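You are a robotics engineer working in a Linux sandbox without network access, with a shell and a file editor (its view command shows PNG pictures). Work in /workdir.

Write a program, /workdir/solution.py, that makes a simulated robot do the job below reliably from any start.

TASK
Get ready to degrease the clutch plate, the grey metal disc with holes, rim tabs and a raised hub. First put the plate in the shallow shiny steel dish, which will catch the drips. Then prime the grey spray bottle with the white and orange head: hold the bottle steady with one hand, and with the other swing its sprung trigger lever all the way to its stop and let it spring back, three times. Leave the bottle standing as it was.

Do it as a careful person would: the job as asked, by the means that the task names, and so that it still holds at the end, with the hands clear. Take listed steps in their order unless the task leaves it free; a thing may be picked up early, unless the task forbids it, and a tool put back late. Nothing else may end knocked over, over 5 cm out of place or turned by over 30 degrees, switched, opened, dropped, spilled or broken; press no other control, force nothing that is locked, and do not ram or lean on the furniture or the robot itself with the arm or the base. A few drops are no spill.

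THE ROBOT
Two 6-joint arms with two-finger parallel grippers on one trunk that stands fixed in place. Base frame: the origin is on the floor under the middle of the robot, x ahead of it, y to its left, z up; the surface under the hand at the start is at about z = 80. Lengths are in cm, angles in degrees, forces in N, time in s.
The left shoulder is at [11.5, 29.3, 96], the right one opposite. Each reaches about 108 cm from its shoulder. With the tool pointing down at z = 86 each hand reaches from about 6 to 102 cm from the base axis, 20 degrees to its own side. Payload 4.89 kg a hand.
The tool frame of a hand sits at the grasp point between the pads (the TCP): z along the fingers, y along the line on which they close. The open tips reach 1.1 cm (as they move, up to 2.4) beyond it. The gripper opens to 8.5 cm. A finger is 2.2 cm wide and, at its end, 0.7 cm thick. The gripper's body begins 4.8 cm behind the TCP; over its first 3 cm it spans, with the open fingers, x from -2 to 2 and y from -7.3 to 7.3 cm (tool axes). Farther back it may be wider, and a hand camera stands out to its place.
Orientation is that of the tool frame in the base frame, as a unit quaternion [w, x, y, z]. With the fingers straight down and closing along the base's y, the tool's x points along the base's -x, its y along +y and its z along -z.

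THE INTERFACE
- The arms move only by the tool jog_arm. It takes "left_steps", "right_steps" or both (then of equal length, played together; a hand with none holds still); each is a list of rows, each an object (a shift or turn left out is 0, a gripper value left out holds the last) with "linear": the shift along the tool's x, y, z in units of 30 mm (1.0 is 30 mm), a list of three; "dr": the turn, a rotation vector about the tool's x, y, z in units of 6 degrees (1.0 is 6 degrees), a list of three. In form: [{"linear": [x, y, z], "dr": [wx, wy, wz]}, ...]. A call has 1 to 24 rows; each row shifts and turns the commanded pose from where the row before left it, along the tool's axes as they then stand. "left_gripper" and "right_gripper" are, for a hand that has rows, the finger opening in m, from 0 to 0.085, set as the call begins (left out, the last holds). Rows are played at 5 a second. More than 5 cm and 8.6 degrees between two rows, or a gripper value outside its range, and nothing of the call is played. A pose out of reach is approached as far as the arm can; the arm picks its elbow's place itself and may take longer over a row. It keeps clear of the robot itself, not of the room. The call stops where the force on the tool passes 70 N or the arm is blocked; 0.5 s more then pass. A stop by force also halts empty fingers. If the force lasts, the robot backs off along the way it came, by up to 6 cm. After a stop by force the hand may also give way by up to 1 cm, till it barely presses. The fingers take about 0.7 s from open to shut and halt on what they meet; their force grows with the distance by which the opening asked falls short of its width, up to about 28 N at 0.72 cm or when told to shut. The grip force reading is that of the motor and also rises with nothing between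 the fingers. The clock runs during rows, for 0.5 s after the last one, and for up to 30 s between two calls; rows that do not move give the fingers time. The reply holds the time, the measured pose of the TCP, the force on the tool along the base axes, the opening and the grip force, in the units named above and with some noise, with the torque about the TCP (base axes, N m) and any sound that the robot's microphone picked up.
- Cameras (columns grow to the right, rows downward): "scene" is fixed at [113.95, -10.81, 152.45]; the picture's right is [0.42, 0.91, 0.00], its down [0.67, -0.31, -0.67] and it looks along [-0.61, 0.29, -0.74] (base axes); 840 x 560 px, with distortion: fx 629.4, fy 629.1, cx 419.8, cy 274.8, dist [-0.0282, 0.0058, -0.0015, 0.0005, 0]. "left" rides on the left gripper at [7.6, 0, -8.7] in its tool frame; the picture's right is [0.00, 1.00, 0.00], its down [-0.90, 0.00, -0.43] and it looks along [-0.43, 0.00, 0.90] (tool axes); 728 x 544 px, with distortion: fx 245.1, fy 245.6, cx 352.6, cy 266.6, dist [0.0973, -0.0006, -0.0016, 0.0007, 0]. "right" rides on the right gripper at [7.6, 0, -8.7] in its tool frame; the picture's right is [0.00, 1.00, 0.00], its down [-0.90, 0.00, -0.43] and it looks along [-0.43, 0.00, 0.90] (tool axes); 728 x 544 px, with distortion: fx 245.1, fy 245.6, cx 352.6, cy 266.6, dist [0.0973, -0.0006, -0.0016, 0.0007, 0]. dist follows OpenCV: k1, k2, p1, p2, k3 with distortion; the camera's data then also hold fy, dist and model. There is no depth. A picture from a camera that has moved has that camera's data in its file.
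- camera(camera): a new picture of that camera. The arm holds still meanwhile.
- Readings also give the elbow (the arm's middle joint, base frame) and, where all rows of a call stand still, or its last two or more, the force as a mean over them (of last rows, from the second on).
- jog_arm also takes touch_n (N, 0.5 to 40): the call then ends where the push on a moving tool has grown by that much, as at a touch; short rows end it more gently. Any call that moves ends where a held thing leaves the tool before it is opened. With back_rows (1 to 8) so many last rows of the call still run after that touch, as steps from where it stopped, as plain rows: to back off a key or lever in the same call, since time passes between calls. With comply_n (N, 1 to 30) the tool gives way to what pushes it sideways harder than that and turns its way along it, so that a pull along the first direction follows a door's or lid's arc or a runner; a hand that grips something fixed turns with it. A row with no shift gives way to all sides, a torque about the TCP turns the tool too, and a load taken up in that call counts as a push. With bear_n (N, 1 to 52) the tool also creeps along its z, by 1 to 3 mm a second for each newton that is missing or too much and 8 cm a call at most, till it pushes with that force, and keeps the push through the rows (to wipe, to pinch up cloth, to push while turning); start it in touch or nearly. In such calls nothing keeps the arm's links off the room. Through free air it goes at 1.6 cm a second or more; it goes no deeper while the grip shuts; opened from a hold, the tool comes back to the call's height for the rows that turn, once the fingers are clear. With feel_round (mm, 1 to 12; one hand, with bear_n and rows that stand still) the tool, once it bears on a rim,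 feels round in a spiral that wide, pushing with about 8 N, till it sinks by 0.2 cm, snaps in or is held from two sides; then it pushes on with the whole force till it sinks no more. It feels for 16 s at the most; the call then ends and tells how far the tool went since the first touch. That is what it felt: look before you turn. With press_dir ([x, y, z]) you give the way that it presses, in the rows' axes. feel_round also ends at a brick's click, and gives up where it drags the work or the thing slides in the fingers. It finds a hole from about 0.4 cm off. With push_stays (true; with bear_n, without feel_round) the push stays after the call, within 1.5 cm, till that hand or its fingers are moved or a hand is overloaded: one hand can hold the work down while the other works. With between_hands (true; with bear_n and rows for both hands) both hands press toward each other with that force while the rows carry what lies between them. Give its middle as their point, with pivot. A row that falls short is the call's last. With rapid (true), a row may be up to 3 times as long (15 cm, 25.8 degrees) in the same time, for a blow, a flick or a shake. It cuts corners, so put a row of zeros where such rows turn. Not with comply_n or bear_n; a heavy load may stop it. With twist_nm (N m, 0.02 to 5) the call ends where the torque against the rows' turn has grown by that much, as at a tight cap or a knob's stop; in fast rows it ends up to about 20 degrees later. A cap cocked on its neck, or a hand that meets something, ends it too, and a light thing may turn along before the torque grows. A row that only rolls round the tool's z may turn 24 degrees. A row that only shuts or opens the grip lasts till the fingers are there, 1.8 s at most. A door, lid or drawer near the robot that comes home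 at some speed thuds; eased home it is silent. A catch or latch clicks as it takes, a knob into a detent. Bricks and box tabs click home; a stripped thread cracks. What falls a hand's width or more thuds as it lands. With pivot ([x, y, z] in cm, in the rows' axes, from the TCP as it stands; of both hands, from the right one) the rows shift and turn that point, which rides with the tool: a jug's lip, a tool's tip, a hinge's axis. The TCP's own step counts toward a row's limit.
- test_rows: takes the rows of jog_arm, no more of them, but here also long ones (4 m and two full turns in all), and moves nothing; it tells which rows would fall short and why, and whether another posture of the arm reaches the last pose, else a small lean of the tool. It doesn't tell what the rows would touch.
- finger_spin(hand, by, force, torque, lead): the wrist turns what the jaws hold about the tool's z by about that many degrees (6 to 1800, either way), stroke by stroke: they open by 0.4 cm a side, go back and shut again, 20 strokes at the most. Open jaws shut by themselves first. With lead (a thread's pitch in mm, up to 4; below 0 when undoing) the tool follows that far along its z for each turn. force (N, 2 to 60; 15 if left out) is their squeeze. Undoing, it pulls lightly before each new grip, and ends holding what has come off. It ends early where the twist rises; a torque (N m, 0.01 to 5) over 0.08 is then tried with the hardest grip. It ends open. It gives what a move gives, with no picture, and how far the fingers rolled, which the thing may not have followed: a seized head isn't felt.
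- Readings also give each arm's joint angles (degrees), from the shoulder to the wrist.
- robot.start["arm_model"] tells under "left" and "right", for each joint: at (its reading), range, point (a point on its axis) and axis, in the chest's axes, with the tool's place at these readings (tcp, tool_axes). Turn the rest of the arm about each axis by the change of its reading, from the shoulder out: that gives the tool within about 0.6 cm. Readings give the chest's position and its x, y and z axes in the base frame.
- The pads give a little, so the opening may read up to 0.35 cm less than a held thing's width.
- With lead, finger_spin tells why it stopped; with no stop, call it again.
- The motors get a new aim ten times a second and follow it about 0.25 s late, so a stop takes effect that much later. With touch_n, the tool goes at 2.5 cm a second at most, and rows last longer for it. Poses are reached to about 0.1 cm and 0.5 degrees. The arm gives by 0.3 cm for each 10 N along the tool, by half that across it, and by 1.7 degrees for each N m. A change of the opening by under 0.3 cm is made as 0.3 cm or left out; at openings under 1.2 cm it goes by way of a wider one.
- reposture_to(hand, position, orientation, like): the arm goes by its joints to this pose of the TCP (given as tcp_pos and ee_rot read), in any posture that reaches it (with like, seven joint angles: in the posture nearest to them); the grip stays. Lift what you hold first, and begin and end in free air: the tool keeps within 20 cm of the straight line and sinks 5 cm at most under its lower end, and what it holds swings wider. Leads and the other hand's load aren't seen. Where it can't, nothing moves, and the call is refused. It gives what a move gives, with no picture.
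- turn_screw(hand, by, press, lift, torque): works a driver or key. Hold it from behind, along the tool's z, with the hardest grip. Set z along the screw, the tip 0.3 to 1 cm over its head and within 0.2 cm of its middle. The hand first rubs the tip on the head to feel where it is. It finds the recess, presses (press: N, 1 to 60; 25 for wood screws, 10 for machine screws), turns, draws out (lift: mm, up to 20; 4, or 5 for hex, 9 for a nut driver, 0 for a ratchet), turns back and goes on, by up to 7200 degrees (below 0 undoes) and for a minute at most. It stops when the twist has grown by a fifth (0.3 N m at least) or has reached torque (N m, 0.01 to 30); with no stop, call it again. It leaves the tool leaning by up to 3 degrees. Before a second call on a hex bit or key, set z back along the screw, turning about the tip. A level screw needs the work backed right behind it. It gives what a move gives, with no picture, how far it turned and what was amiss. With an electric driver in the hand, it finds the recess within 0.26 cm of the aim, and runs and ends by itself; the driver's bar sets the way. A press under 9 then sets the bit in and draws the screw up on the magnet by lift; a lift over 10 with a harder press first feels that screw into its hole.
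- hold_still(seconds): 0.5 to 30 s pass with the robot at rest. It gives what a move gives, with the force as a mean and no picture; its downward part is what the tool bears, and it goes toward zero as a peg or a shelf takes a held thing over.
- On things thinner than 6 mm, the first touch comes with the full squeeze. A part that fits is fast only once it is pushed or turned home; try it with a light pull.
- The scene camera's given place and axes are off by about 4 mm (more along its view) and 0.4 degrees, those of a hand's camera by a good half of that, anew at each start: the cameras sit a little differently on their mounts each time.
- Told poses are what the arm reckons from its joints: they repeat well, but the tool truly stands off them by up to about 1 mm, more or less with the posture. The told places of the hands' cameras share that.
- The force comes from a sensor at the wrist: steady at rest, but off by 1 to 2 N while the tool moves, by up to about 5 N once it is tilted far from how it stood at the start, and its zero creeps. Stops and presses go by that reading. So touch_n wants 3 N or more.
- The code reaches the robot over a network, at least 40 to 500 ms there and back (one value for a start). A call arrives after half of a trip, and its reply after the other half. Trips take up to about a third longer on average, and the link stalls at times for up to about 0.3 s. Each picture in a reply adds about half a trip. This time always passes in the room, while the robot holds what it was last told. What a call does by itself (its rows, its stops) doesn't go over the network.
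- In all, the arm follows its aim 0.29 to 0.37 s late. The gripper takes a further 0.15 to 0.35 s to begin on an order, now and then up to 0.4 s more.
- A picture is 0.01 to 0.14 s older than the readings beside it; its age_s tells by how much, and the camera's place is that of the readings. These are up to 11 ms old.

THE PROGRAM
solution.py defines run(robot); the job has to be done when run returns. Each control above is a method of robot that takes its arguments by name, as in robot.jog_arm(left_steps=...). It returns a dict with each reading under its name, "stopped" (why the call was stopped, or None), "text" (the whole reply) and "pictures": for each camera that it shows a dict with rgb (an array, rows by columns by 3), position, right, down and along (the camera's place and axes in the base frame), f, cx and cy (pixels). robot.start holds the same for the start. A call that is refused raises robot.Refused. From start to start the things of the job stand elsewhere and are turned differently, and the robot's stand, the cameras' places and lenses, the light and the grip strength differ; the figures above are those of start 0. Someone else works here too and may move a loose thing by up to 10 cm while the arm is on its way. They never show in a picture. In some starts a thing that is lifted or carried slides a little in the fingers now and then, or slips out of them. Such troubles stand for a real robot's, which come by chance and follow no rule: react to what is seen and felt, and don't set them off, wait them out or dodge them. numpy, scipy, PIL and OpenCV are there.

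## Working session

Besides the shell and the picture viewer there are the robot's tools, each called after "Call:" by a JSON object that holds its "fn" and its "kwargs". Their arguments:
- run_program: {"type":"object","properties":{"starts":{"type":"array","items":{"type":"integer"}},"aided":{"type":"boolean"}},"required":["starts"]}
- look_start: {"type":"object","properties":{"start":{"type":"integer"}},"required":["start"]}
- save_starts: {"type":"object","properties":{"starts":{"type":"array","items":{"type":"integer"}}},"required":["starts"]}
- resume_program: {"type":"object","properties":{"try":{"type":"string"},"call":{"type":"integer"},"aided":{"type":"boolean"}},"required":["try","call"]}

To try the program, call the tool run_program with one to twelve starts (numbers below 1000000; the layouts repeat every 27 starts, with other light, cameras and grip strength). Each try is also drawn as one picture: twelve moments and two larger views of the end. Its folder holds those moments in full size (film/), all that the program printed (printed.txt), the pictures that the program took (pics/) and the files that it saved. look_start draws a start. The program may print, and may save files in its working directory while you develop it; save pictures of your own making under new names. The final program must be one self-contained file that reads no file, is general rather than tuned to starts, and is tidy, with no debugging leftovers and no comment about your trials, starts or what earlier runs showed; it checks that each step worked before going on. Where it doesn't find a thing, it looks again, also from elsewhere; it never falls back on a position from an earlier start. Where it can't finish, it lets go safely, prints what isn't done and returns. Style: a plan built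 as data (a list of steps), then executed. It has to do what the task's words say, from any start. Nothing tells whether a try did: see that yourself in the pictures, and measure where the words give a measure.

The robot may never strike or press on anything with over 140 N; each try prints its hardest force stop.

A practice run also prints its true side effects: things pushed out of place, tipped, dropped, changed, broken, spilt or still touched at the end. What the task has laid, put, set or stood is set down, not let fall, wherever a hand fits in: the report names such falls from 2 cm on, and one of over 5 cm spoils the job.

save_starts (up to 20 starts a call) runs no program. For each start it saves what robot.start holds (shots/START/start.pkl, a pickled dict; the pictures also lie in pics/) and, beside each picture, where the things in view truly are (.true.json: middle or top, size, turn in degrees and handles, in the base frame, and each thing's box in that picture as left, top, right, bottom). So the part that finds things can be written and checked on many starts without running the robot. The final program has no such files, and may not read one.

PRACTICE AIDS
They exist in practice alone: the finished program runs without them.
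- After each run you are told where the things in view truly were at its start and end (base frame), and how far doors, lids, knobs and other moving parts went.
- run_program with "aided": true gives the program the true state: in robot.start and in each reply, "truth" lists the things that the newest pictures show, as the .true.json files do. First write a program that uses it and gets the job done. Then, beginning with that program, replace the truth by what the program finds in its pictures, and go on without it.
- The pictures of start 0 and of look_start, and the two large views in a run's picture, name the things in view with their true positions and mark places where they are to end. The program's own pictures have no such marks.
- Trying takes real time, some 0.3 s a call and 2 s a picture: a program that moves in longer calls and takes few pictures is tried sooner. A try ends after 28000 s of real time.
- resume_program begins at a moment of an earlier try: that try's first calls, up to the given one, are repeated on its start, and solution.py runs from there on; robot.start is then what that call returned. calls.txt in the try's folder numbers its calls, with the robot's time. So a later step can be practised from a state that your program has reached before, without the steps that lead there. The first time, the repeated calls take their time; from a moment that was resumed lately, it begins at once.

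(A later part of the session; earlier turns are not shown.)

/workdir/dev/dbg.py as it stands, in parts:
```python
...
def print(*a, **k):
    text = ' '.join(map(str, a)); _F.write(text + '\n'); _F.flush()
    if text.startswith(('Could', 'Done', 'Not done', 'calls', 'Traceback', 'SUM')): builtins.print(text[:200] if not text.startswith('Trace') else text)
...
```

View /workdir/runs/040_start2017/film.png

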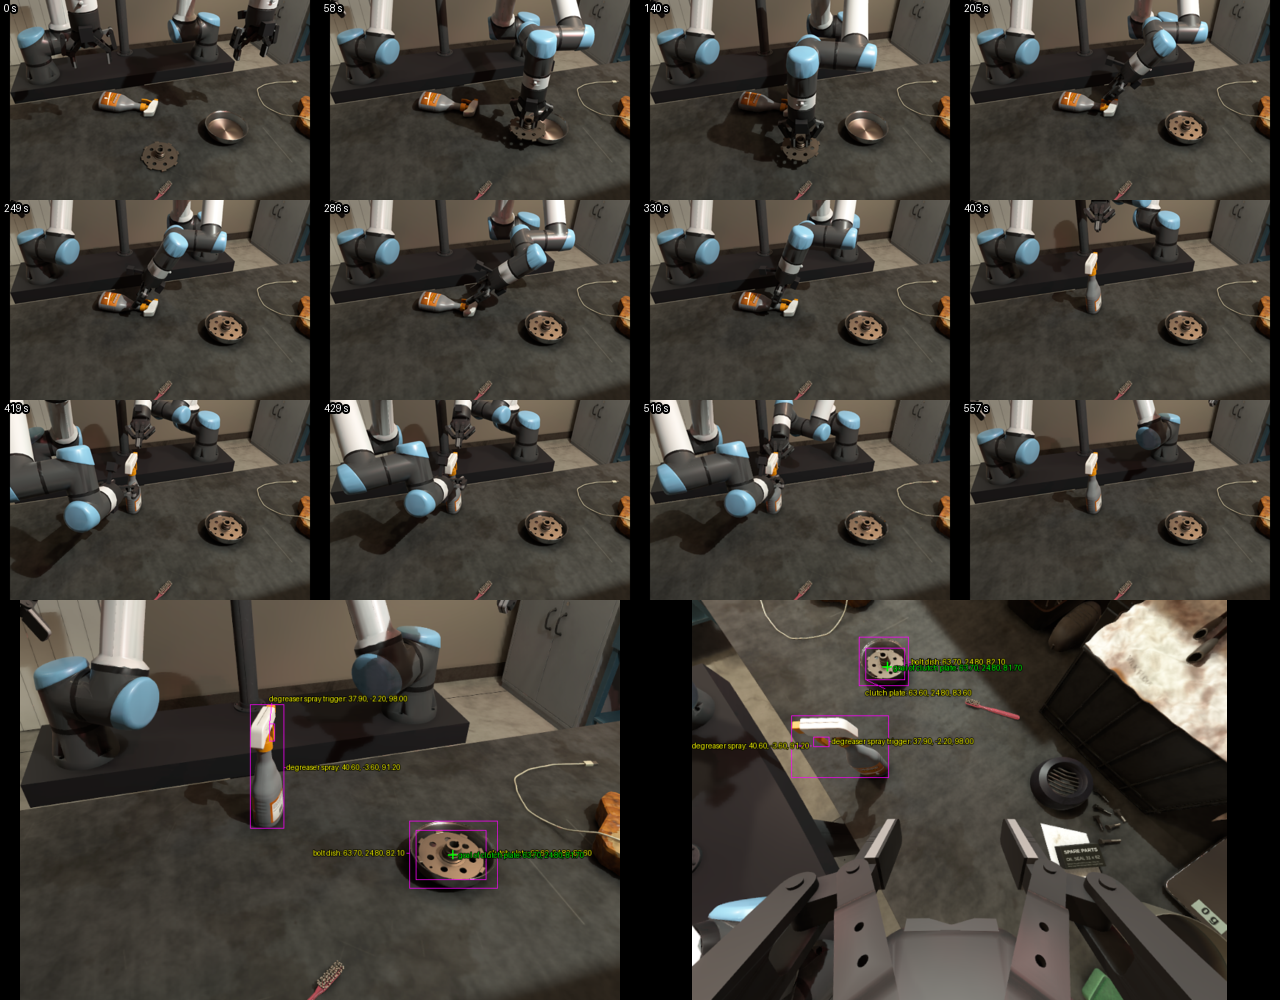

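```bash
cd /workdir && cmp solution.py dev/final.py && echo same && wc -l solution.py && grep -n -i -E "truth|open\(|pickle|imwrite|\.save\(|start [0-9]|trial|debug" solution.py; ls runs | tail -5; python -c "import ast;ast.parse(open('solution.py').read());print('ok')"
```

```text
same
1232 solution.py
309:    trials = []
313:        trials.append((sum(np.sqrt(w) * max(m[0], 0) for w, m in zip(weights, matches)), rot, matches))
314:    _, rot, matches = max(trials, key=lambda trial: trial[0])
040_start2022
040_start2023
040_start2024
040_start2025
040_start2026
ok
```

```bash
cd /workdir && sed -n 1,420p solution.py
```

```text
"""Put the clutch plate in the steel dish, then prime the spray bottle with two hands.

Lengths are in cm, angles in degrees, forces in N, all in the robot's base frame.
"""
from collections import namedtuple
from contextlib import suppress
from functools import cached_property
from itertools import product

import cv2
import numpy as np
from scipy.ndimage import map_coordinates, maximum_filter
from scipy.optimize import minimize
from scipy.spatial.transform import Rotation

X, Y, Z = np.eye(3)
HANDS = ("left", "right")
CAMERAS = ("scene", *HANDS)
BENCH_Z = 80.0
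WORK_CENTRE, WORK_EXTENT = np.array([68.0, 0.0, BENCH_Z]), 55.0


class Setback(Exception):
    """A step did not work out; it may be tried again."""


# ---------------------------------------------------------------- geometry

class Pose(namedtuple("Pose", "pos rot")):
    """A place and a rotation matrix."""

    def at(self, points):
        return self.pos + np.asarray(points, float) @ self.rot.T

    def local(self, points):
        return (np.asarray(points, float) - self.pos) @ self.rot

    def shifted(self, by):
        return Pose(self.pos + by, self.rot)

    def backed(self, by):
        return self.shifted(-by * self.rot[:, 2])


def level(place, height=0.0):
    """An unturned pose over the place, this high above the bench."""
    return Pose(np.array([place[0], place[1], BENCH_Z + height]), np.eye(3))


def compose(frame, pose):
    return Pose(frame.at(pose.pos), frame.rot @ pose.rot)


def relative(frame, pose):
    return Pose(frame.local(pose.pos), frame.rot.T @ pose.rot)


def tilt(pose):
    return float(np.degrees(np.arccos(np.clip(pose.rot[2, 2], -1, 1))))


def unspun(pose):
    """The pose with its lean alone."""
    return Pose(pose.pos, turn(heading(bearing(pose.rot[:, 2]) + 90), tilt(pose)))


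def turn(axis, degrees):
    return Rotation.from_rotvec(np.asarray(axis, float) * np.radians(degrees)).as_matrix()


def turn_between(a, b):
    """The rotation vector, in degrees and in the axes of a, that turns a into b."""
    return np.degrees(Rotation.from_matrix(a.T @ b).as_rotvec())


def heading(degrees):
    return np.array([np.cos(np.radians(degrees)), np.sin(np.radians(degrees)), 0.0])


def bearing(vector):
    return np.degrees(np.arctan2(vector[1], vector[0]))


def aimed(azimuth, dip):
    """Tool axes that point along the azimuth, dip below level, the camera on top."""
    return turn(Z, azimuth) @ turn(Y, dip) @ np.column_stack([Z, -Y, X])


def flat_distance(a, b):
    return float(np.hypot(*(a - b)[:2]))


def circle(radius, height, count, centre=(0.0, 0.0)):
    angle = np.arange(count) * 2 * np.pi / count
    return np.column_stack([centre[0] + radius * np.cos(angle),
                            centre[1] + radius * np.sin(angle), np.full(count, height)])


# ---------------------------------------------------------------- pictures

class View:
    """A picture with its camera."""

    def __init__(self, picture, fixed):
        self.rgb = np.asarray(picture["rgb"], np.float32)
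        self.camera = Pose(np.asarray(picture["position"], float),
                           np.column_stack([picture["right"], picture["down"], picture["along"]]))
        self.focal = np.array([picture["f"], picture.get("fy", picture["f"])], float)
        self.centre = np.array([picture["cx"], picture["cy"]], float)
        self.dist = np.asarray(picture.get("dist", np.zeros(5)), float)
        self.fixed = fixed

    def pixels(self, points):
        local = self.camera.local(points)
        depth = np.maximum(local[..., 2], 1e-3)
        x, y = np.clip(local[..., 0] / depth, -3, 3), np.clip(local[..., 1] / depth, -3, 3)
        k1, k2, p1, p2, k3 = self.dist
        r2 = x * x + y * y
        radial = 1 + r2 * (k1 + r2 * (k2 + r2 * k3))
        bent = np.stack([x * radial + 2 * p1 * x * y + p2 * (r2 + 2 * x * x),
                         y * radial + p1 * (r2 + 2 * y * y) + 2 * p2 * x * y], -1)
        return bent * self.focal + self.centre

    def ray(self, pixel):
        ideal = cv2.undistortPoints(np.reshape((pixel - self.centre) / self.focal, (1, 1, 2)),
                                    np.eye(3), self.dist)
        way = self.camera.rot @ np.append(ideal, 1.0)
        return way / np.linalg.norm(way)

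    def on_level(self, pixel, height):
        """Where the pixel's ray comes down to this height, or None."""
        way = self.ray(pixel)
        if way[2] > -0.05 or height > self.camera.pos[2]:
            return None
        return self.camera.pos + way * (height - self.camera.pos[2]) / way[2]

    def shows(self, points):
        pixel = self.pixels(points)
        return np.all((pixel > 2) & (pixel < np.array(self.rgb.shape[1::-1]) - 3), axis=-1)

    def doubt(self, point):
        """How far the camera's calibration may misplace this point."""
        distance = np.linalg.norm(point - self.camera.pos)
        return np.hypot(0.4, 0.007 * distance) if self.fixed else np.hypot(0.2, 0.006 * distance)

    @cached_property
    def edges(self):
        return edge_field(self.rgb)

    @cached_property
    def orange(self):
        red, green, blue = np.moveaxis(cv2.GaussianBlur(self.rgb, (0, 0), 0.6), -1, 0)
        hue = (green - blue) / np.maximum(red - blue, 1)
        return (ramp((red - blue) / (np.minimum(red, 160) + 6), 0.5, 0.72) * ramp(red, 18, 40)
                * ramp(hue, 0.3, 0.42) * ramp(hue, 0.92, 0.8))


def ramp(value, zero, one):
    return np.clip((value - zero) / (one - zero), 0, 1).astype(np.float32)


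def edge_field(rgb):
    """Per pixel a complex number: twice the edge's direction, and near 1 on a clear edge."""
    level = np.sqrt(cv2.GaussianBlur(rgb, (0, 0), 0.8) + 4)
    slope = cv2.Sobel(level, cv2.CV_32F, 1, 0) + 1j * cv2.Sobel(level, cv2.CV_32F, 0, 1)
    energy = (np.abs(slope) ** 2).sum(-1)
    grain = np.median(energy[energy > 1e-9]) if energy.max() > 1e-9 else 1.0
    return (slope ** 2).sum(-1) / (energy + 6 * grain)


# ---------------------------------------------------------------- plate and dish

class Outline:
    """The circles that a round thing shows: (radius, height, centre, points) each."""

    def __init__(self, circles, period=0):
        self.points = np.vstack([circle(r, z, n, c) for r, z, c, n in circles])
        self.normals = np.vstack([circle(1.0, 0.0, n) for _, _, _, n in circles])
        self.tangents = np.cross(Z, self.normals)
        self.spins = np.arange(0, period, 6.5) if period else [0.0]

    def score(self, view, pose):
        """How well the picture's edges follow the circles, from about 0 to 1."""
        pixel = view.pixels(pose.at(self.points))
        step = (view.pixels(pose.at(self.points + 0.02 * self.tangents)) - pixel) @ [1, 1j]
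        found = map_coordinates(view.edges, pixel.T[::-1], order=1)
        return float(np.mean(-(found * np.conj(step ** 2)).real / (np.abs(step) ** 2 + 1e-12)))

    def scan(self, view, around, extent, cell=0.2):
        """The likeliest few poses in the plane of the given one, up to extent away from it."""
        half = int(8 / cell)
        marks = np.arange(-extent - 8, extent + 8, cell)
        total = np.zeros((len(self.spins), len(marks), len(marks)), np.float32)
        for z in np.unique(self.points[:, 2]):
            grid = around.at(np.stack(np.broadcast_arrays(marks[None, :], marks[:, None], z), -1))
            seen = view.shows(grid)
            top = cv2.remap(view.rgb, view.pixels(grid).astype(np.float32), None, cv2.INTER_LINEAR)
            field = edge_field(top * seen[..., None]) * cv2.erode(seen.astype(np.uint8), np.ones((7, 7)))
            here = self.points[:, 2] == z
            for layer, spin in zip(total, self.spins):
                rot = turn(Z, spin)
                cells = np.round((self.points[here] @ rot.T)[:, :2] / cell).astype(int) + half
                kernel = np.zeros((2 * half + 1,) * 2, complex)
                np.add.at(kernel, (cells[:, 1], cells[:, 0]), (self.normals[here] @ rot.T @ [1, 1j, 0]) ** 2)
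                for part in (np.real, np.imag):
                    layer += cv2.filter2D(part(field).astype(np.float32), -1, part(kernel).astype(np.float32),
                                          borderType=cv2.BORDER_CONSTANT)
        best = total.max(0)[half:-half, half:-half]
        peaks = np.argwhere(best == maximum_filter(best, int(2 / cell)))
        peaks = np.array(sorted(peaks, key=lambda peak: -best[tuple(peak)])[:3]) + half
        return [compose(around, Pose(np.array([marks[c], marks[r], 0]), turn(Z, self.spins[total[:, r, c].argmax()])))
                for r, c in peaks]

    def fit(self, view, guess, freedom):
        """Polish a pose by the shifts (0 to 2) and turns (3 to 5) that are free: (score, pose)."""
        def posed(values):
            change = np.zeros(6)
            change[freedom] = values
            return compose(guess, Pose(change[:3], turn(change[3:], 15)))

        simplex = np.vstack([np.zeros(len(freedom)), 0.15 * np.eye(len(freedom))])
        result = minimize(lambda values: -self.score(view, posed(values)), simplex[0], method="Nelder-Mead",
                          options={"initial_simplex": simplex, "xatol": 0.005, "fatol": 1e-3})
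        return -result.fun, posed(result.x)

    def find(self, view, planes, extent):
        """The best (score, pose) in any of the planes."""
        freedom = [0, 1, 5] if len(self.spins) > 1 else [0, 1]
        return best_of(self.fit(view, guess, freedom) for plane in planes for guess in self.scan(view, plane, extent))


def best_of(findings):
    return max(findings, key=lambda found: found[0], default=(0.0, None))


PLATE = Outline([(5.7, 0.3, (0, 0), 72)] + [(0.6, 0.3, 3.75 * heading(k * 360 / 7), 16) for k in range(7)], 360 / 7)
DISH = Outline([(7.3, 4.15, (0, 0), 120), (6.1, 1.3, (0, 0), 80)])
RIM = Outline([(7.3, 4.15, (0, 0), 120)])
SEAT_HEIGHT = 1.9
CLEAR, FAIR, SURE, HALF_HIDDEN = 0.7, 0.45, 0.38, 0.26


def fit_plate(view, planes, extent):
    """The best (score, pose) for the plate near any of the planes, its height and lean left free."""
    return best_of(PLATE.fit(view, PLATE.find(view, [plane], extent)[1], range(6)) for plane in planes)


def leaning_planes(place):
    """Where a plate may lie that is propped on something, such as the dish's rim."""
    return [Pose(level(place, 2.8).pos, turn(heading(way), lean)) for way, lean in product(range(0, 360, 45), (12, 26))]


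# ---------------------------------------------------------------- spray bottle
# Its frame: the origin under the neck, x along the nozzle, z up the neck.

def slab(profile, half_width):
    return np.array([(x, y, z) for x, z in profile for y in (-half_width, half_width)])


def drum(radius, low, high):
    return np.vstack([circle(radius, low, 20), circle(radius, high, 20)])


COLLAR = np.array([0.0, 0.0, 17.1])
UNDER_HEAD = [drum(1.62, 16.1, 18.1), drum(1.05, 18.1, 19.2),
              slab([(3.15, 19.9), (4.1, 20.1), (4.75, 17.4), (3.9, 17.4)], 0.55),
              slab([(4.75, 17.4), (3.9, 17.4), (3.9, 15.35), (4.45, 15.35)], 0.5)]
NECK = [drum(1.4, 14.5, 16.1)]
NOZZLE = [slab([(4.45, 20.65), (5.8, 20.65), (5.8, 22.1), (4.45, 22.1)], 0.75)]
HEAD = [slab([(4.35, 22.35), (4.35, 20.35), (1.2, 19.3), (-1.6, 19.2), (-2.9, 21.8), (-2.0, 22.2)], 1.2),
        slab([(-1.6, 19.2), (-3.4, 18.2), (-3.9, 18.7), (-2.9, 21.8)], 1.2)]


def match_head(view, pose, slack, detail):
    """Slide the head's drawn shape over the picture's orange parts.

    Gives the orange area that it explains, the area that it expects, and the collar's pixel.
    """
    collar = pose.at(COLLAR)
    anchor = view.pixels(collar)
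    zoom = detail * np.linalg.norm(collar - view.camera.pos) / view.focal[0]
    zoom /= np.sqrt(1 + np.sum(((anchor - view.centre) / view.focal) ** 2))
    eye = pose.local(view.camera.pos)
    layers = sorted([(2 if eye[2] < 16.1 else -1, NECK, 2), (eye[2] < 19.2, UNDER_HEAD, 1),
                     (0.5, HEAD, 2), (eye[0] > 4.35, NOZZLE, 1)], key=lambda layer: layer[0])
    shapes = [((view.pixels(pose.at(part)) - anchor) * zoom, ink) for _, parts, ink in layers for part in parts]
    corners = np.vstack([shape for shape, _ in shapes])
    low = np.floor(corners.min(0)) - detail
    size = np.minimum(corners.max(0) - low + detail, 40 * detail).astype(int)
    canvas = np.zeros(size[::-1], np.uint8)
    for shape, ink in shapes:
        cv2.fillConvexPoly(canvas, cv2.convexHull(np.int32((shape - low) * 16)), ink, shift=4)
    drawn = (canvas == 1).astype(np.float32)
    around = cv2.dilate(np.minimum(canvas, 1), np.ones((detail + 1,) * 2)) - cv2.dilate(drawn, np.ones((3, 3)))
    margin = int(slack * detail)
    corner = anchor + (low - margin) / zoom
    patch = cv2.warpAffine(view.orange, np.array([[1 / zoom, 0, corner[0]], [0, 1 / zoom, corner[1]]]),
                           tuple(size + 2 * margin), flags=cv2.INTER_LINEAR | cv2.WARP_INVERSE_MAP)
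    response = cv2.matchTemplate(patch, 2 * drawn - around, cv2.TM_CCORR) - drawn.sum()
    _, best, _, place = cv2.minMaxLoc(response)
    return best / detail ** 2, drawn.sum() / detail ** 2, anchor + (np.array(place) - margin) / zoom


def fit_bottle(views, guess, turns, slack, detail):
    """Try the turns about the collar in all views, then cross the rays: (quality, pose) or None."""
    collar = guess.at(COLLAR)
    views = [view for view in views if view.shows(collar)]
    weights = np.array([view.doubt(collar) ** -2 for view in views])
    trials = []
    for degrees in turns:
        rot = turn(Z, degrees) @ guess.rot
        matches = [match_head(view, Pose(collar - rot @ COLLAR, rot), slack, detail) for view in views]
        trials.append((sum(np.sqrt(w) * max(m[0], 0) for w, m in zip(weights, matches)), rot, matches))
    _, rot, matches = max(trials, key=lambda trial: trial[0])
    normal, target, qualities = 1e-4 * np.eye(3), np.zeros(3), []
    for view, weight, (explained, expected, pixel) in zip(views, weights, matches):
        quality = explained / max(expected, 4.0)
        if quality > 0.2:
            way = view.ray(pixel)
            across = weight * quality * (np.eye(3) - np.outer(way, way))
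            normal, target = normal + across, target + across @ (view.camera.pos - collar)
            qualities.append(quality)
    if not qualities:
        return None
    collar = collar + np.append(np.linalg.solve(normal[:2, :2], target[:2]), 0)
    return sum(qualities), Pose(collar - rot @ COLLAR, rot)


def polish_bottle(views, guess):
    found = (0.0, guess)
    for turns, slack, detail in ((range(-36, 37, 6), 2.5, 6), (range(-8, 9, 2), 1.5, 10), (range(-2, 3), 1.5, 14)):
        found = found and fit_bottle(views, found[1], turns, slack, detail)
    return found


STANDING = (np.eye(3), BENCH_Z + COLLAR[2])
LYING = [(turn(X, side * 95), BENCH_Z + 1.8) for side in (1, -1)]


def find_bottle(views, attitudes):
    """Search all orange patches for the spray head: the best (quality, pose)."""
    guesses = []
    for view, (rot, height) in product(views, attitudes):
        _, _, stats, centres = cv2.connectedComponentsWithStats((view.orange > 0.5).astype(np.uint8))
        for pixel, area in zip(centres[1:], stats[1:, cv2.CC_STAT_AREA]):
            point = view.on_level(pixel, height)
            if point is None or np.abs(point - WORK_CENTRE).max() > WORK_EXTENT:
                continue
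            if 0.7 < area * (np.linalg.norm(point - view.camera.pos) / view.focal[0]) ** 2 < 60:
                guesses.append(fit_bottle([view], Pose(point - rot @ COLLAR, rot), range(0, 360, 20), 5, 4))
    guesses = sorted(filter(None, guesses), key=lambda found: -found[0])[:6]
    fits = [fit_bottle(views, pose, range(0, 360, 15), 3, 4) for _, pose in guesses]
    fits = sorted(filter(None, fits), key=lambda found: -found[0])[:3]
    return best_of(filter(None, (polish_bottle(views, pose) for _, pose in fits)))


# ---------------------------------------------------------------- arm model
# The sizes are those of the left arm; the right one is its mirror image.

MIRROR = np.diag([1.0, -1.0, 1.0])
SHOULDER = np.array([6.0, 42.0, 96.0])
UPPER_ARM, FOREARM, WRIST_OFFSET, WRIST_LINK, TOOL_LENGTH = 42.5, 39.2, 13.4, 10.0, 24.2
TOOL_AT_ZERO = np.column_stack([-X, -Z, -Y])
USABLE_JOINTS = np.array([[-165, 165], [-88, 108], [12, 158], [-60, 267], [12, 164], [-172, 172]])
ARM_GAP, BOTTLE_GAP = 5.5, 1.5
POST, POST_RADIUS = np.array([-5.0, 0.0]), 3.0
GRIPPER_BALLS = np.array([[0, 0, -7, 3.0], [7.8, 0, -9.8, 2.6], [-4.2, 0, -10, 2.3],
                          [0, 4.8, -6, 2.3], [0, -4.8, -6, 2.3]])
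FINGER_BALLS = np.array([[0, 3.8, -1, 2.0], [0, -3.8, -1, 2.0], [0, 0, 0.5, 2.0]])
BOTTLE_BALLS = np.array([[0, 0, 3, 4.6], [0, 0, 8, 4.4], [0, 0, 13, 3.0],
                         [-1.5, 0, 20, 3.0], [3, 0, 20.5, 3.0], [3, 0, 17, 2.4]])

Arm = namedtuple("Arm", "joints tool upper fore wrist gripper fingers")


def sided(hand, pose):
    return pose if hand == "left" else Pose(MIRROR @ pose.pos, MIRROR @ pose.rot @ MIRROR)


def other(hand):
    return HANDS[1 - HANDS.index(hand)]


def placed(balls, pose):
    return np.column_stack([pose.at(balls[:, :3]), balls[:, 3]])


def gap(first, second):
    """The least clearance between two sets of balls (x, y, z, radius)."""
    apart = np.linalg.norm(first[:, None, :3] - second[None, :, :3], axis=2)
    return (apart - first[:, None, 3] - second[None, :, 3]).min()


def lowest(balls):
    return (balls[:, 2] - balls[:, 3]).min()


def joints_for(hand, pose):
    """The six joint angles that reach the pose with elbow and wrist as at the start, or None."""
    pos, rot = sided(hand, pose)
    wrist = pos - TOOL_LENGTH * rot[:, 2] - SHOULDER
    if np.hypot(*wrist[:2]) <= WRIST_OFFSET:
        return None
    out = np.sqrt(wrist[:2] @ wrist[:2] - WRIST_OFFSET ** 2)
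    swing = bearing(wrist) + bearing((out, WRIST_OFFSET))
    rot = turn(Z, -swing) @ rot
    bend = np.degrees(np.arccos(np.clip(-rot[1, 2], -1, 1)))
    pitch = bearing((-rot[2, 2], -rot[0, 2]))
    out, up = np.array([out, wrist[2]]) - WRIST_LINK * heading(-pitch)[:2]
    cosine = (out ** 2 + up ** 2 - UPPER_ARM ** 2 - FOREARM ** 2) / (2 * UPPER_ARM * FOREARM)
    if abs(cosine) > 1:
        return None
    elbow = np.degrees(np.arccos(cosine))
    lift = bearing((up, out)) - bearing(UPPER_ARM * X + FOREARM * heading(elbow))
    rest = (turn(Y, pitch) @ turn(X, bend)).T @ rot @ TOOL_AT_ZERO.T
    return np.array([-swing, lift, elbow, lift + elbow - pitch, bend, bearing(rest[0, [0, 2]])])


def arm_at(hand, joints):
    """The arm at these joint angles, its parts as sets of balls."""
```

```bash
cd /workdir && ls runs/040_start2026; for d in runs/038_start* runs/039_start* runs/040_start*; do echo "== $d"; cat $d/printed.txt | cut -c1-160; done
```

```text
calls.txt
film
film.png
pics
printed.txt
solution.py
== runs/038_start2000
Could not carry the plate to the dish: the left hand was stopped in row 8 (left hand): the held thing left the tool; the commanded pose is now the measured one.
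Done: the plate lies in the dish, and the bottle is primed and stands.
== runs/038_start2001
Could not carry the plate to the dish: the left hand was stopped in row 10 (left hand): the held thing left the tool; the commanded pose is now the measured one
Could not set the plate down in the dish: the left hand was stopped in row 2 (left hand): the held thing left the tool; the commanded pose is now the measured o
Done: the plate lies in the dish, and the bottle is primed and stands.
== runs/038_start2002
Could not grip the plate by its hub: the plate is not where it was.
Done: the plate lies in the dish, and the bottle is primed and stands.
== runs/038_start2003
Done: the plate lies in the dish, and the bottle is primed and stands.
== runs/038_start2004
Done: the plate lies in the dish, and the bottle is primed and stands.
== runs/038_start2005
Could not grip the plate by its hub: the plate is not where it was.
Could not carry the plate to the dish: the left hand was stopped in row 15 (left hand): the held thing left the tool; the commanded pose is now the measured one
Done: the plate lies in the dish, and the bottle is primed and stands.
== runs/038_start2006
Done: the plate lies in the dish, and the bottle is primed and stands.
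== runs/038_start2007
Done: the plate lies in the dish, and the bottle is primed and stands.
== runs/038_start2008
Could not grip the plate by its hub: the plate is not where it was.
Done: the plate lies in the dish, and the bottle is primed and stands.
== runs/039_start2009
Done: the plate lies in the dish, and the bottle is primed and stands.
== runs/039_start2010
Could not grip the plate by its hub: the plate is not where it was.
Done: the plate lies in the dish, and the bottle is primed and stands.
== runs/039_start2011
Done: the plate lies in the dish, and the bottle is primed and stands.
== runs/039_start2012
Done: the plate lies in the dish, and the bottle is primed and stands.
== runs/039_start2013
Done: the plate lies in the dish, and the bottle is primed and stands.
== runs/039_start2014
Done: the plate lies in the dish, and the bottle is primed and stands.
== runs/039_start2015
Done: the plate lies in the dish, and the bottle is primed and stands.
== runs/039_start2016
Could not grip the plate by its hub: the plate is not where it was.
Done: the plate lies in the dish, and the bottle is primed and stands.
== runs/040_start2017
Could not set the plate down in the dish: the plate does not come over the middle of the dish.
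Could not stand the bottle up: the bottle is not where it was.
Could not stand the bottle up: the bottle is not where it was.
Could not stand the bottle up: the bottle is not where it was.
Done: the plate lies in the dish, and the bottle is primed and stands.
== runs/040_start2018
Done: the plate lies in the dish, and the bottle is primed and stands.
== runs/040_start2019
Could not grip the plate by its hub: the plate is not where it was.
Done: the plate lies in the dish, and the bottle is primed and stands.
== runs/040_start2020
Could not carry the plate to the dish: the left hand was stopped in row 7 (left hand): the held thing left the tool; the commanded pose is now the measured one.
Could not grip the plate by its hub: the plate is not where it was.
Done: the plate lies in the dish, and the bottle is primed and stands.
== runs/040_start2021
Done: the plate lies in the dish, and the bottle is primed and stands.
== runs/040_start2022
Done: the plate lies in the dish, and the bottle is primed and stands.
== runs/040_start2023
Done: the plate lies in the dish, and the bottle is primed and stands.
== runs/040_start2024
Done: the plate lies in the dish, and the bottle is primed and stands.
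== runs/040_start2025
Done: the plate lies in the dish, and the bottle is primed and stands.
== runs/040_start2026
Done: the plate lies in the dish, and the bottle is primed and stands.
```

```bash
cd /workdir && sed -n 1130,1232p solution.py
```

```text
def press_to(job, depth, step):
    stopped = job.rig.slide(job.press.hand, compose(job.bottle, job.press.tool.shifted(-depth * X)), step)
    if stopped:
        raise Setback(f"the pressing hand was {stopped}")


def press_till(job, force, first, last):
    """Advance in small steps from the first depth on till the push has this force; tells whether it came."""
    for depth in np.arange(first, last, 0.2):
        press_to(job, depth, 0.4)
        if (job.rig.force(job.press.hand) - job.unloaded) @ job.bottle.rot[:, 0] > force:
            return True
    return False


def touch_trigger(job, first, last):
    job.unloaded = job.rig.force(job.press.hand)
    return press_till(job, TOUCH, first, last)


def feel_trigger(job):
    rig, hand = job.rig, job.press.hand
    reach_in(job, job.press, job.bottle, 5.0)
    sight_bottle(job, ("scene", hand))
    job.reached_in[hand] = (0.0, STANDOFF)
    rig.arrive(hand, compose(job.bottle, job.press.tool.shifted(1.4 * X)), step=0.6, touch_n=GUARD)
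    if not touch_trigger(job, -0.8, 1.3):
        raise Setback("the fingertips do not find the trigger")


def work_trigger(job):
    """From a light touch, swing the lever to its stop, let it go, and feel that it is back."""
    if not holds(job, job.hold):
        raise Setback("the bottle is no longer held")
    rest, apart = press_depth(job), hands_apart(job)
    at_stop = press_till(job, AT_STOP, rest + TRIGGER_TRAVEL, rest + TRIGGER_TRAVEL + 1.5)
    travel = apart - hands_apart(job)
    press_to(job, rest - 1.2, 3.0)
    if not at_stop or travel > TRIGGER_TRAVEL + 0.9:
        raise Setback("the fingertips have slid off the trigger")
    if travel < TRIGGER_TRAVEL - 0.3:
        raise Setback("the trigger was blocked short of its stop")
    job.strokes += 1
    if not touch_trigger(job, rest - 0.4, rest + 0.7):
        raise Setback("the trigger has not sprung back")


def check_end(job):
    survey(job)
    if not (is_seated(job) and bottle_stands(job)):
        raise Setback("the plate is not in the dish or the bottle does not stand")


# ---------------------------------------------------------------- the plan

Step = namedtuple("Step", "aim action is_done", defaults=(lambda job: False,))


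def is_seated(job):
    return job.seated


def bottle_stands(job):
    return job.bottle is not None and tilt(job.bottle) < 10


def has_strokes(count):
    return lambda job: job.strokes >= count


PLAN = [
    Step("raise the hands", free_hands),
    Step("find the plate, the dish and the bottle", survey),
    Step("grip the plate by its hub", grip_plate, is_seated),
    Step("carry the plate to the dish", carry_plate, is_seated),
    Step("set the plate down in the dish", seat_plate, is_seated),
    Step("take the hand away from the dish", free_hands),
    Step("stand the bottle up", stand_bottle, bottle_stands),
    Step("hold the bottle steady", hold_bottle, has_strokes(STROKES)),
    Step("feel for the trigger", feel_trigger, has_strokes(STROKES)),
    *(Step(f"work the trigger, stroke {n}", work_trigger, has_strokes(n)) for n in range(1, STROKES + 1)),
    Step("let go of the bottle", free_hands),
    Step("check that the plate lies in the dish and the bottle stands", check_end),
]


def run(robot):
    """Work through the plan; after a setback start over, leaving out what is done."""
    job = Job(robot)
    for _ in range(MAX_SETBACKS + 1):
        for number, step in enumerate(PLAN):
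            try:
                if not step.is_done(job):
                    step.action(job)
            except Setback as setback:
                print(f"Could not {step.aim}: {setback}.")
                break
        else:
            print("Done: the plate lies in the dish, and the bottle is primed and stands.")
            return
    with suppress(Setback):
        free_hands(job)
    print("Not done: " + "; ".join(step.aim for step in PLAN[number:] if not step.is_done(job)) + ".")
```

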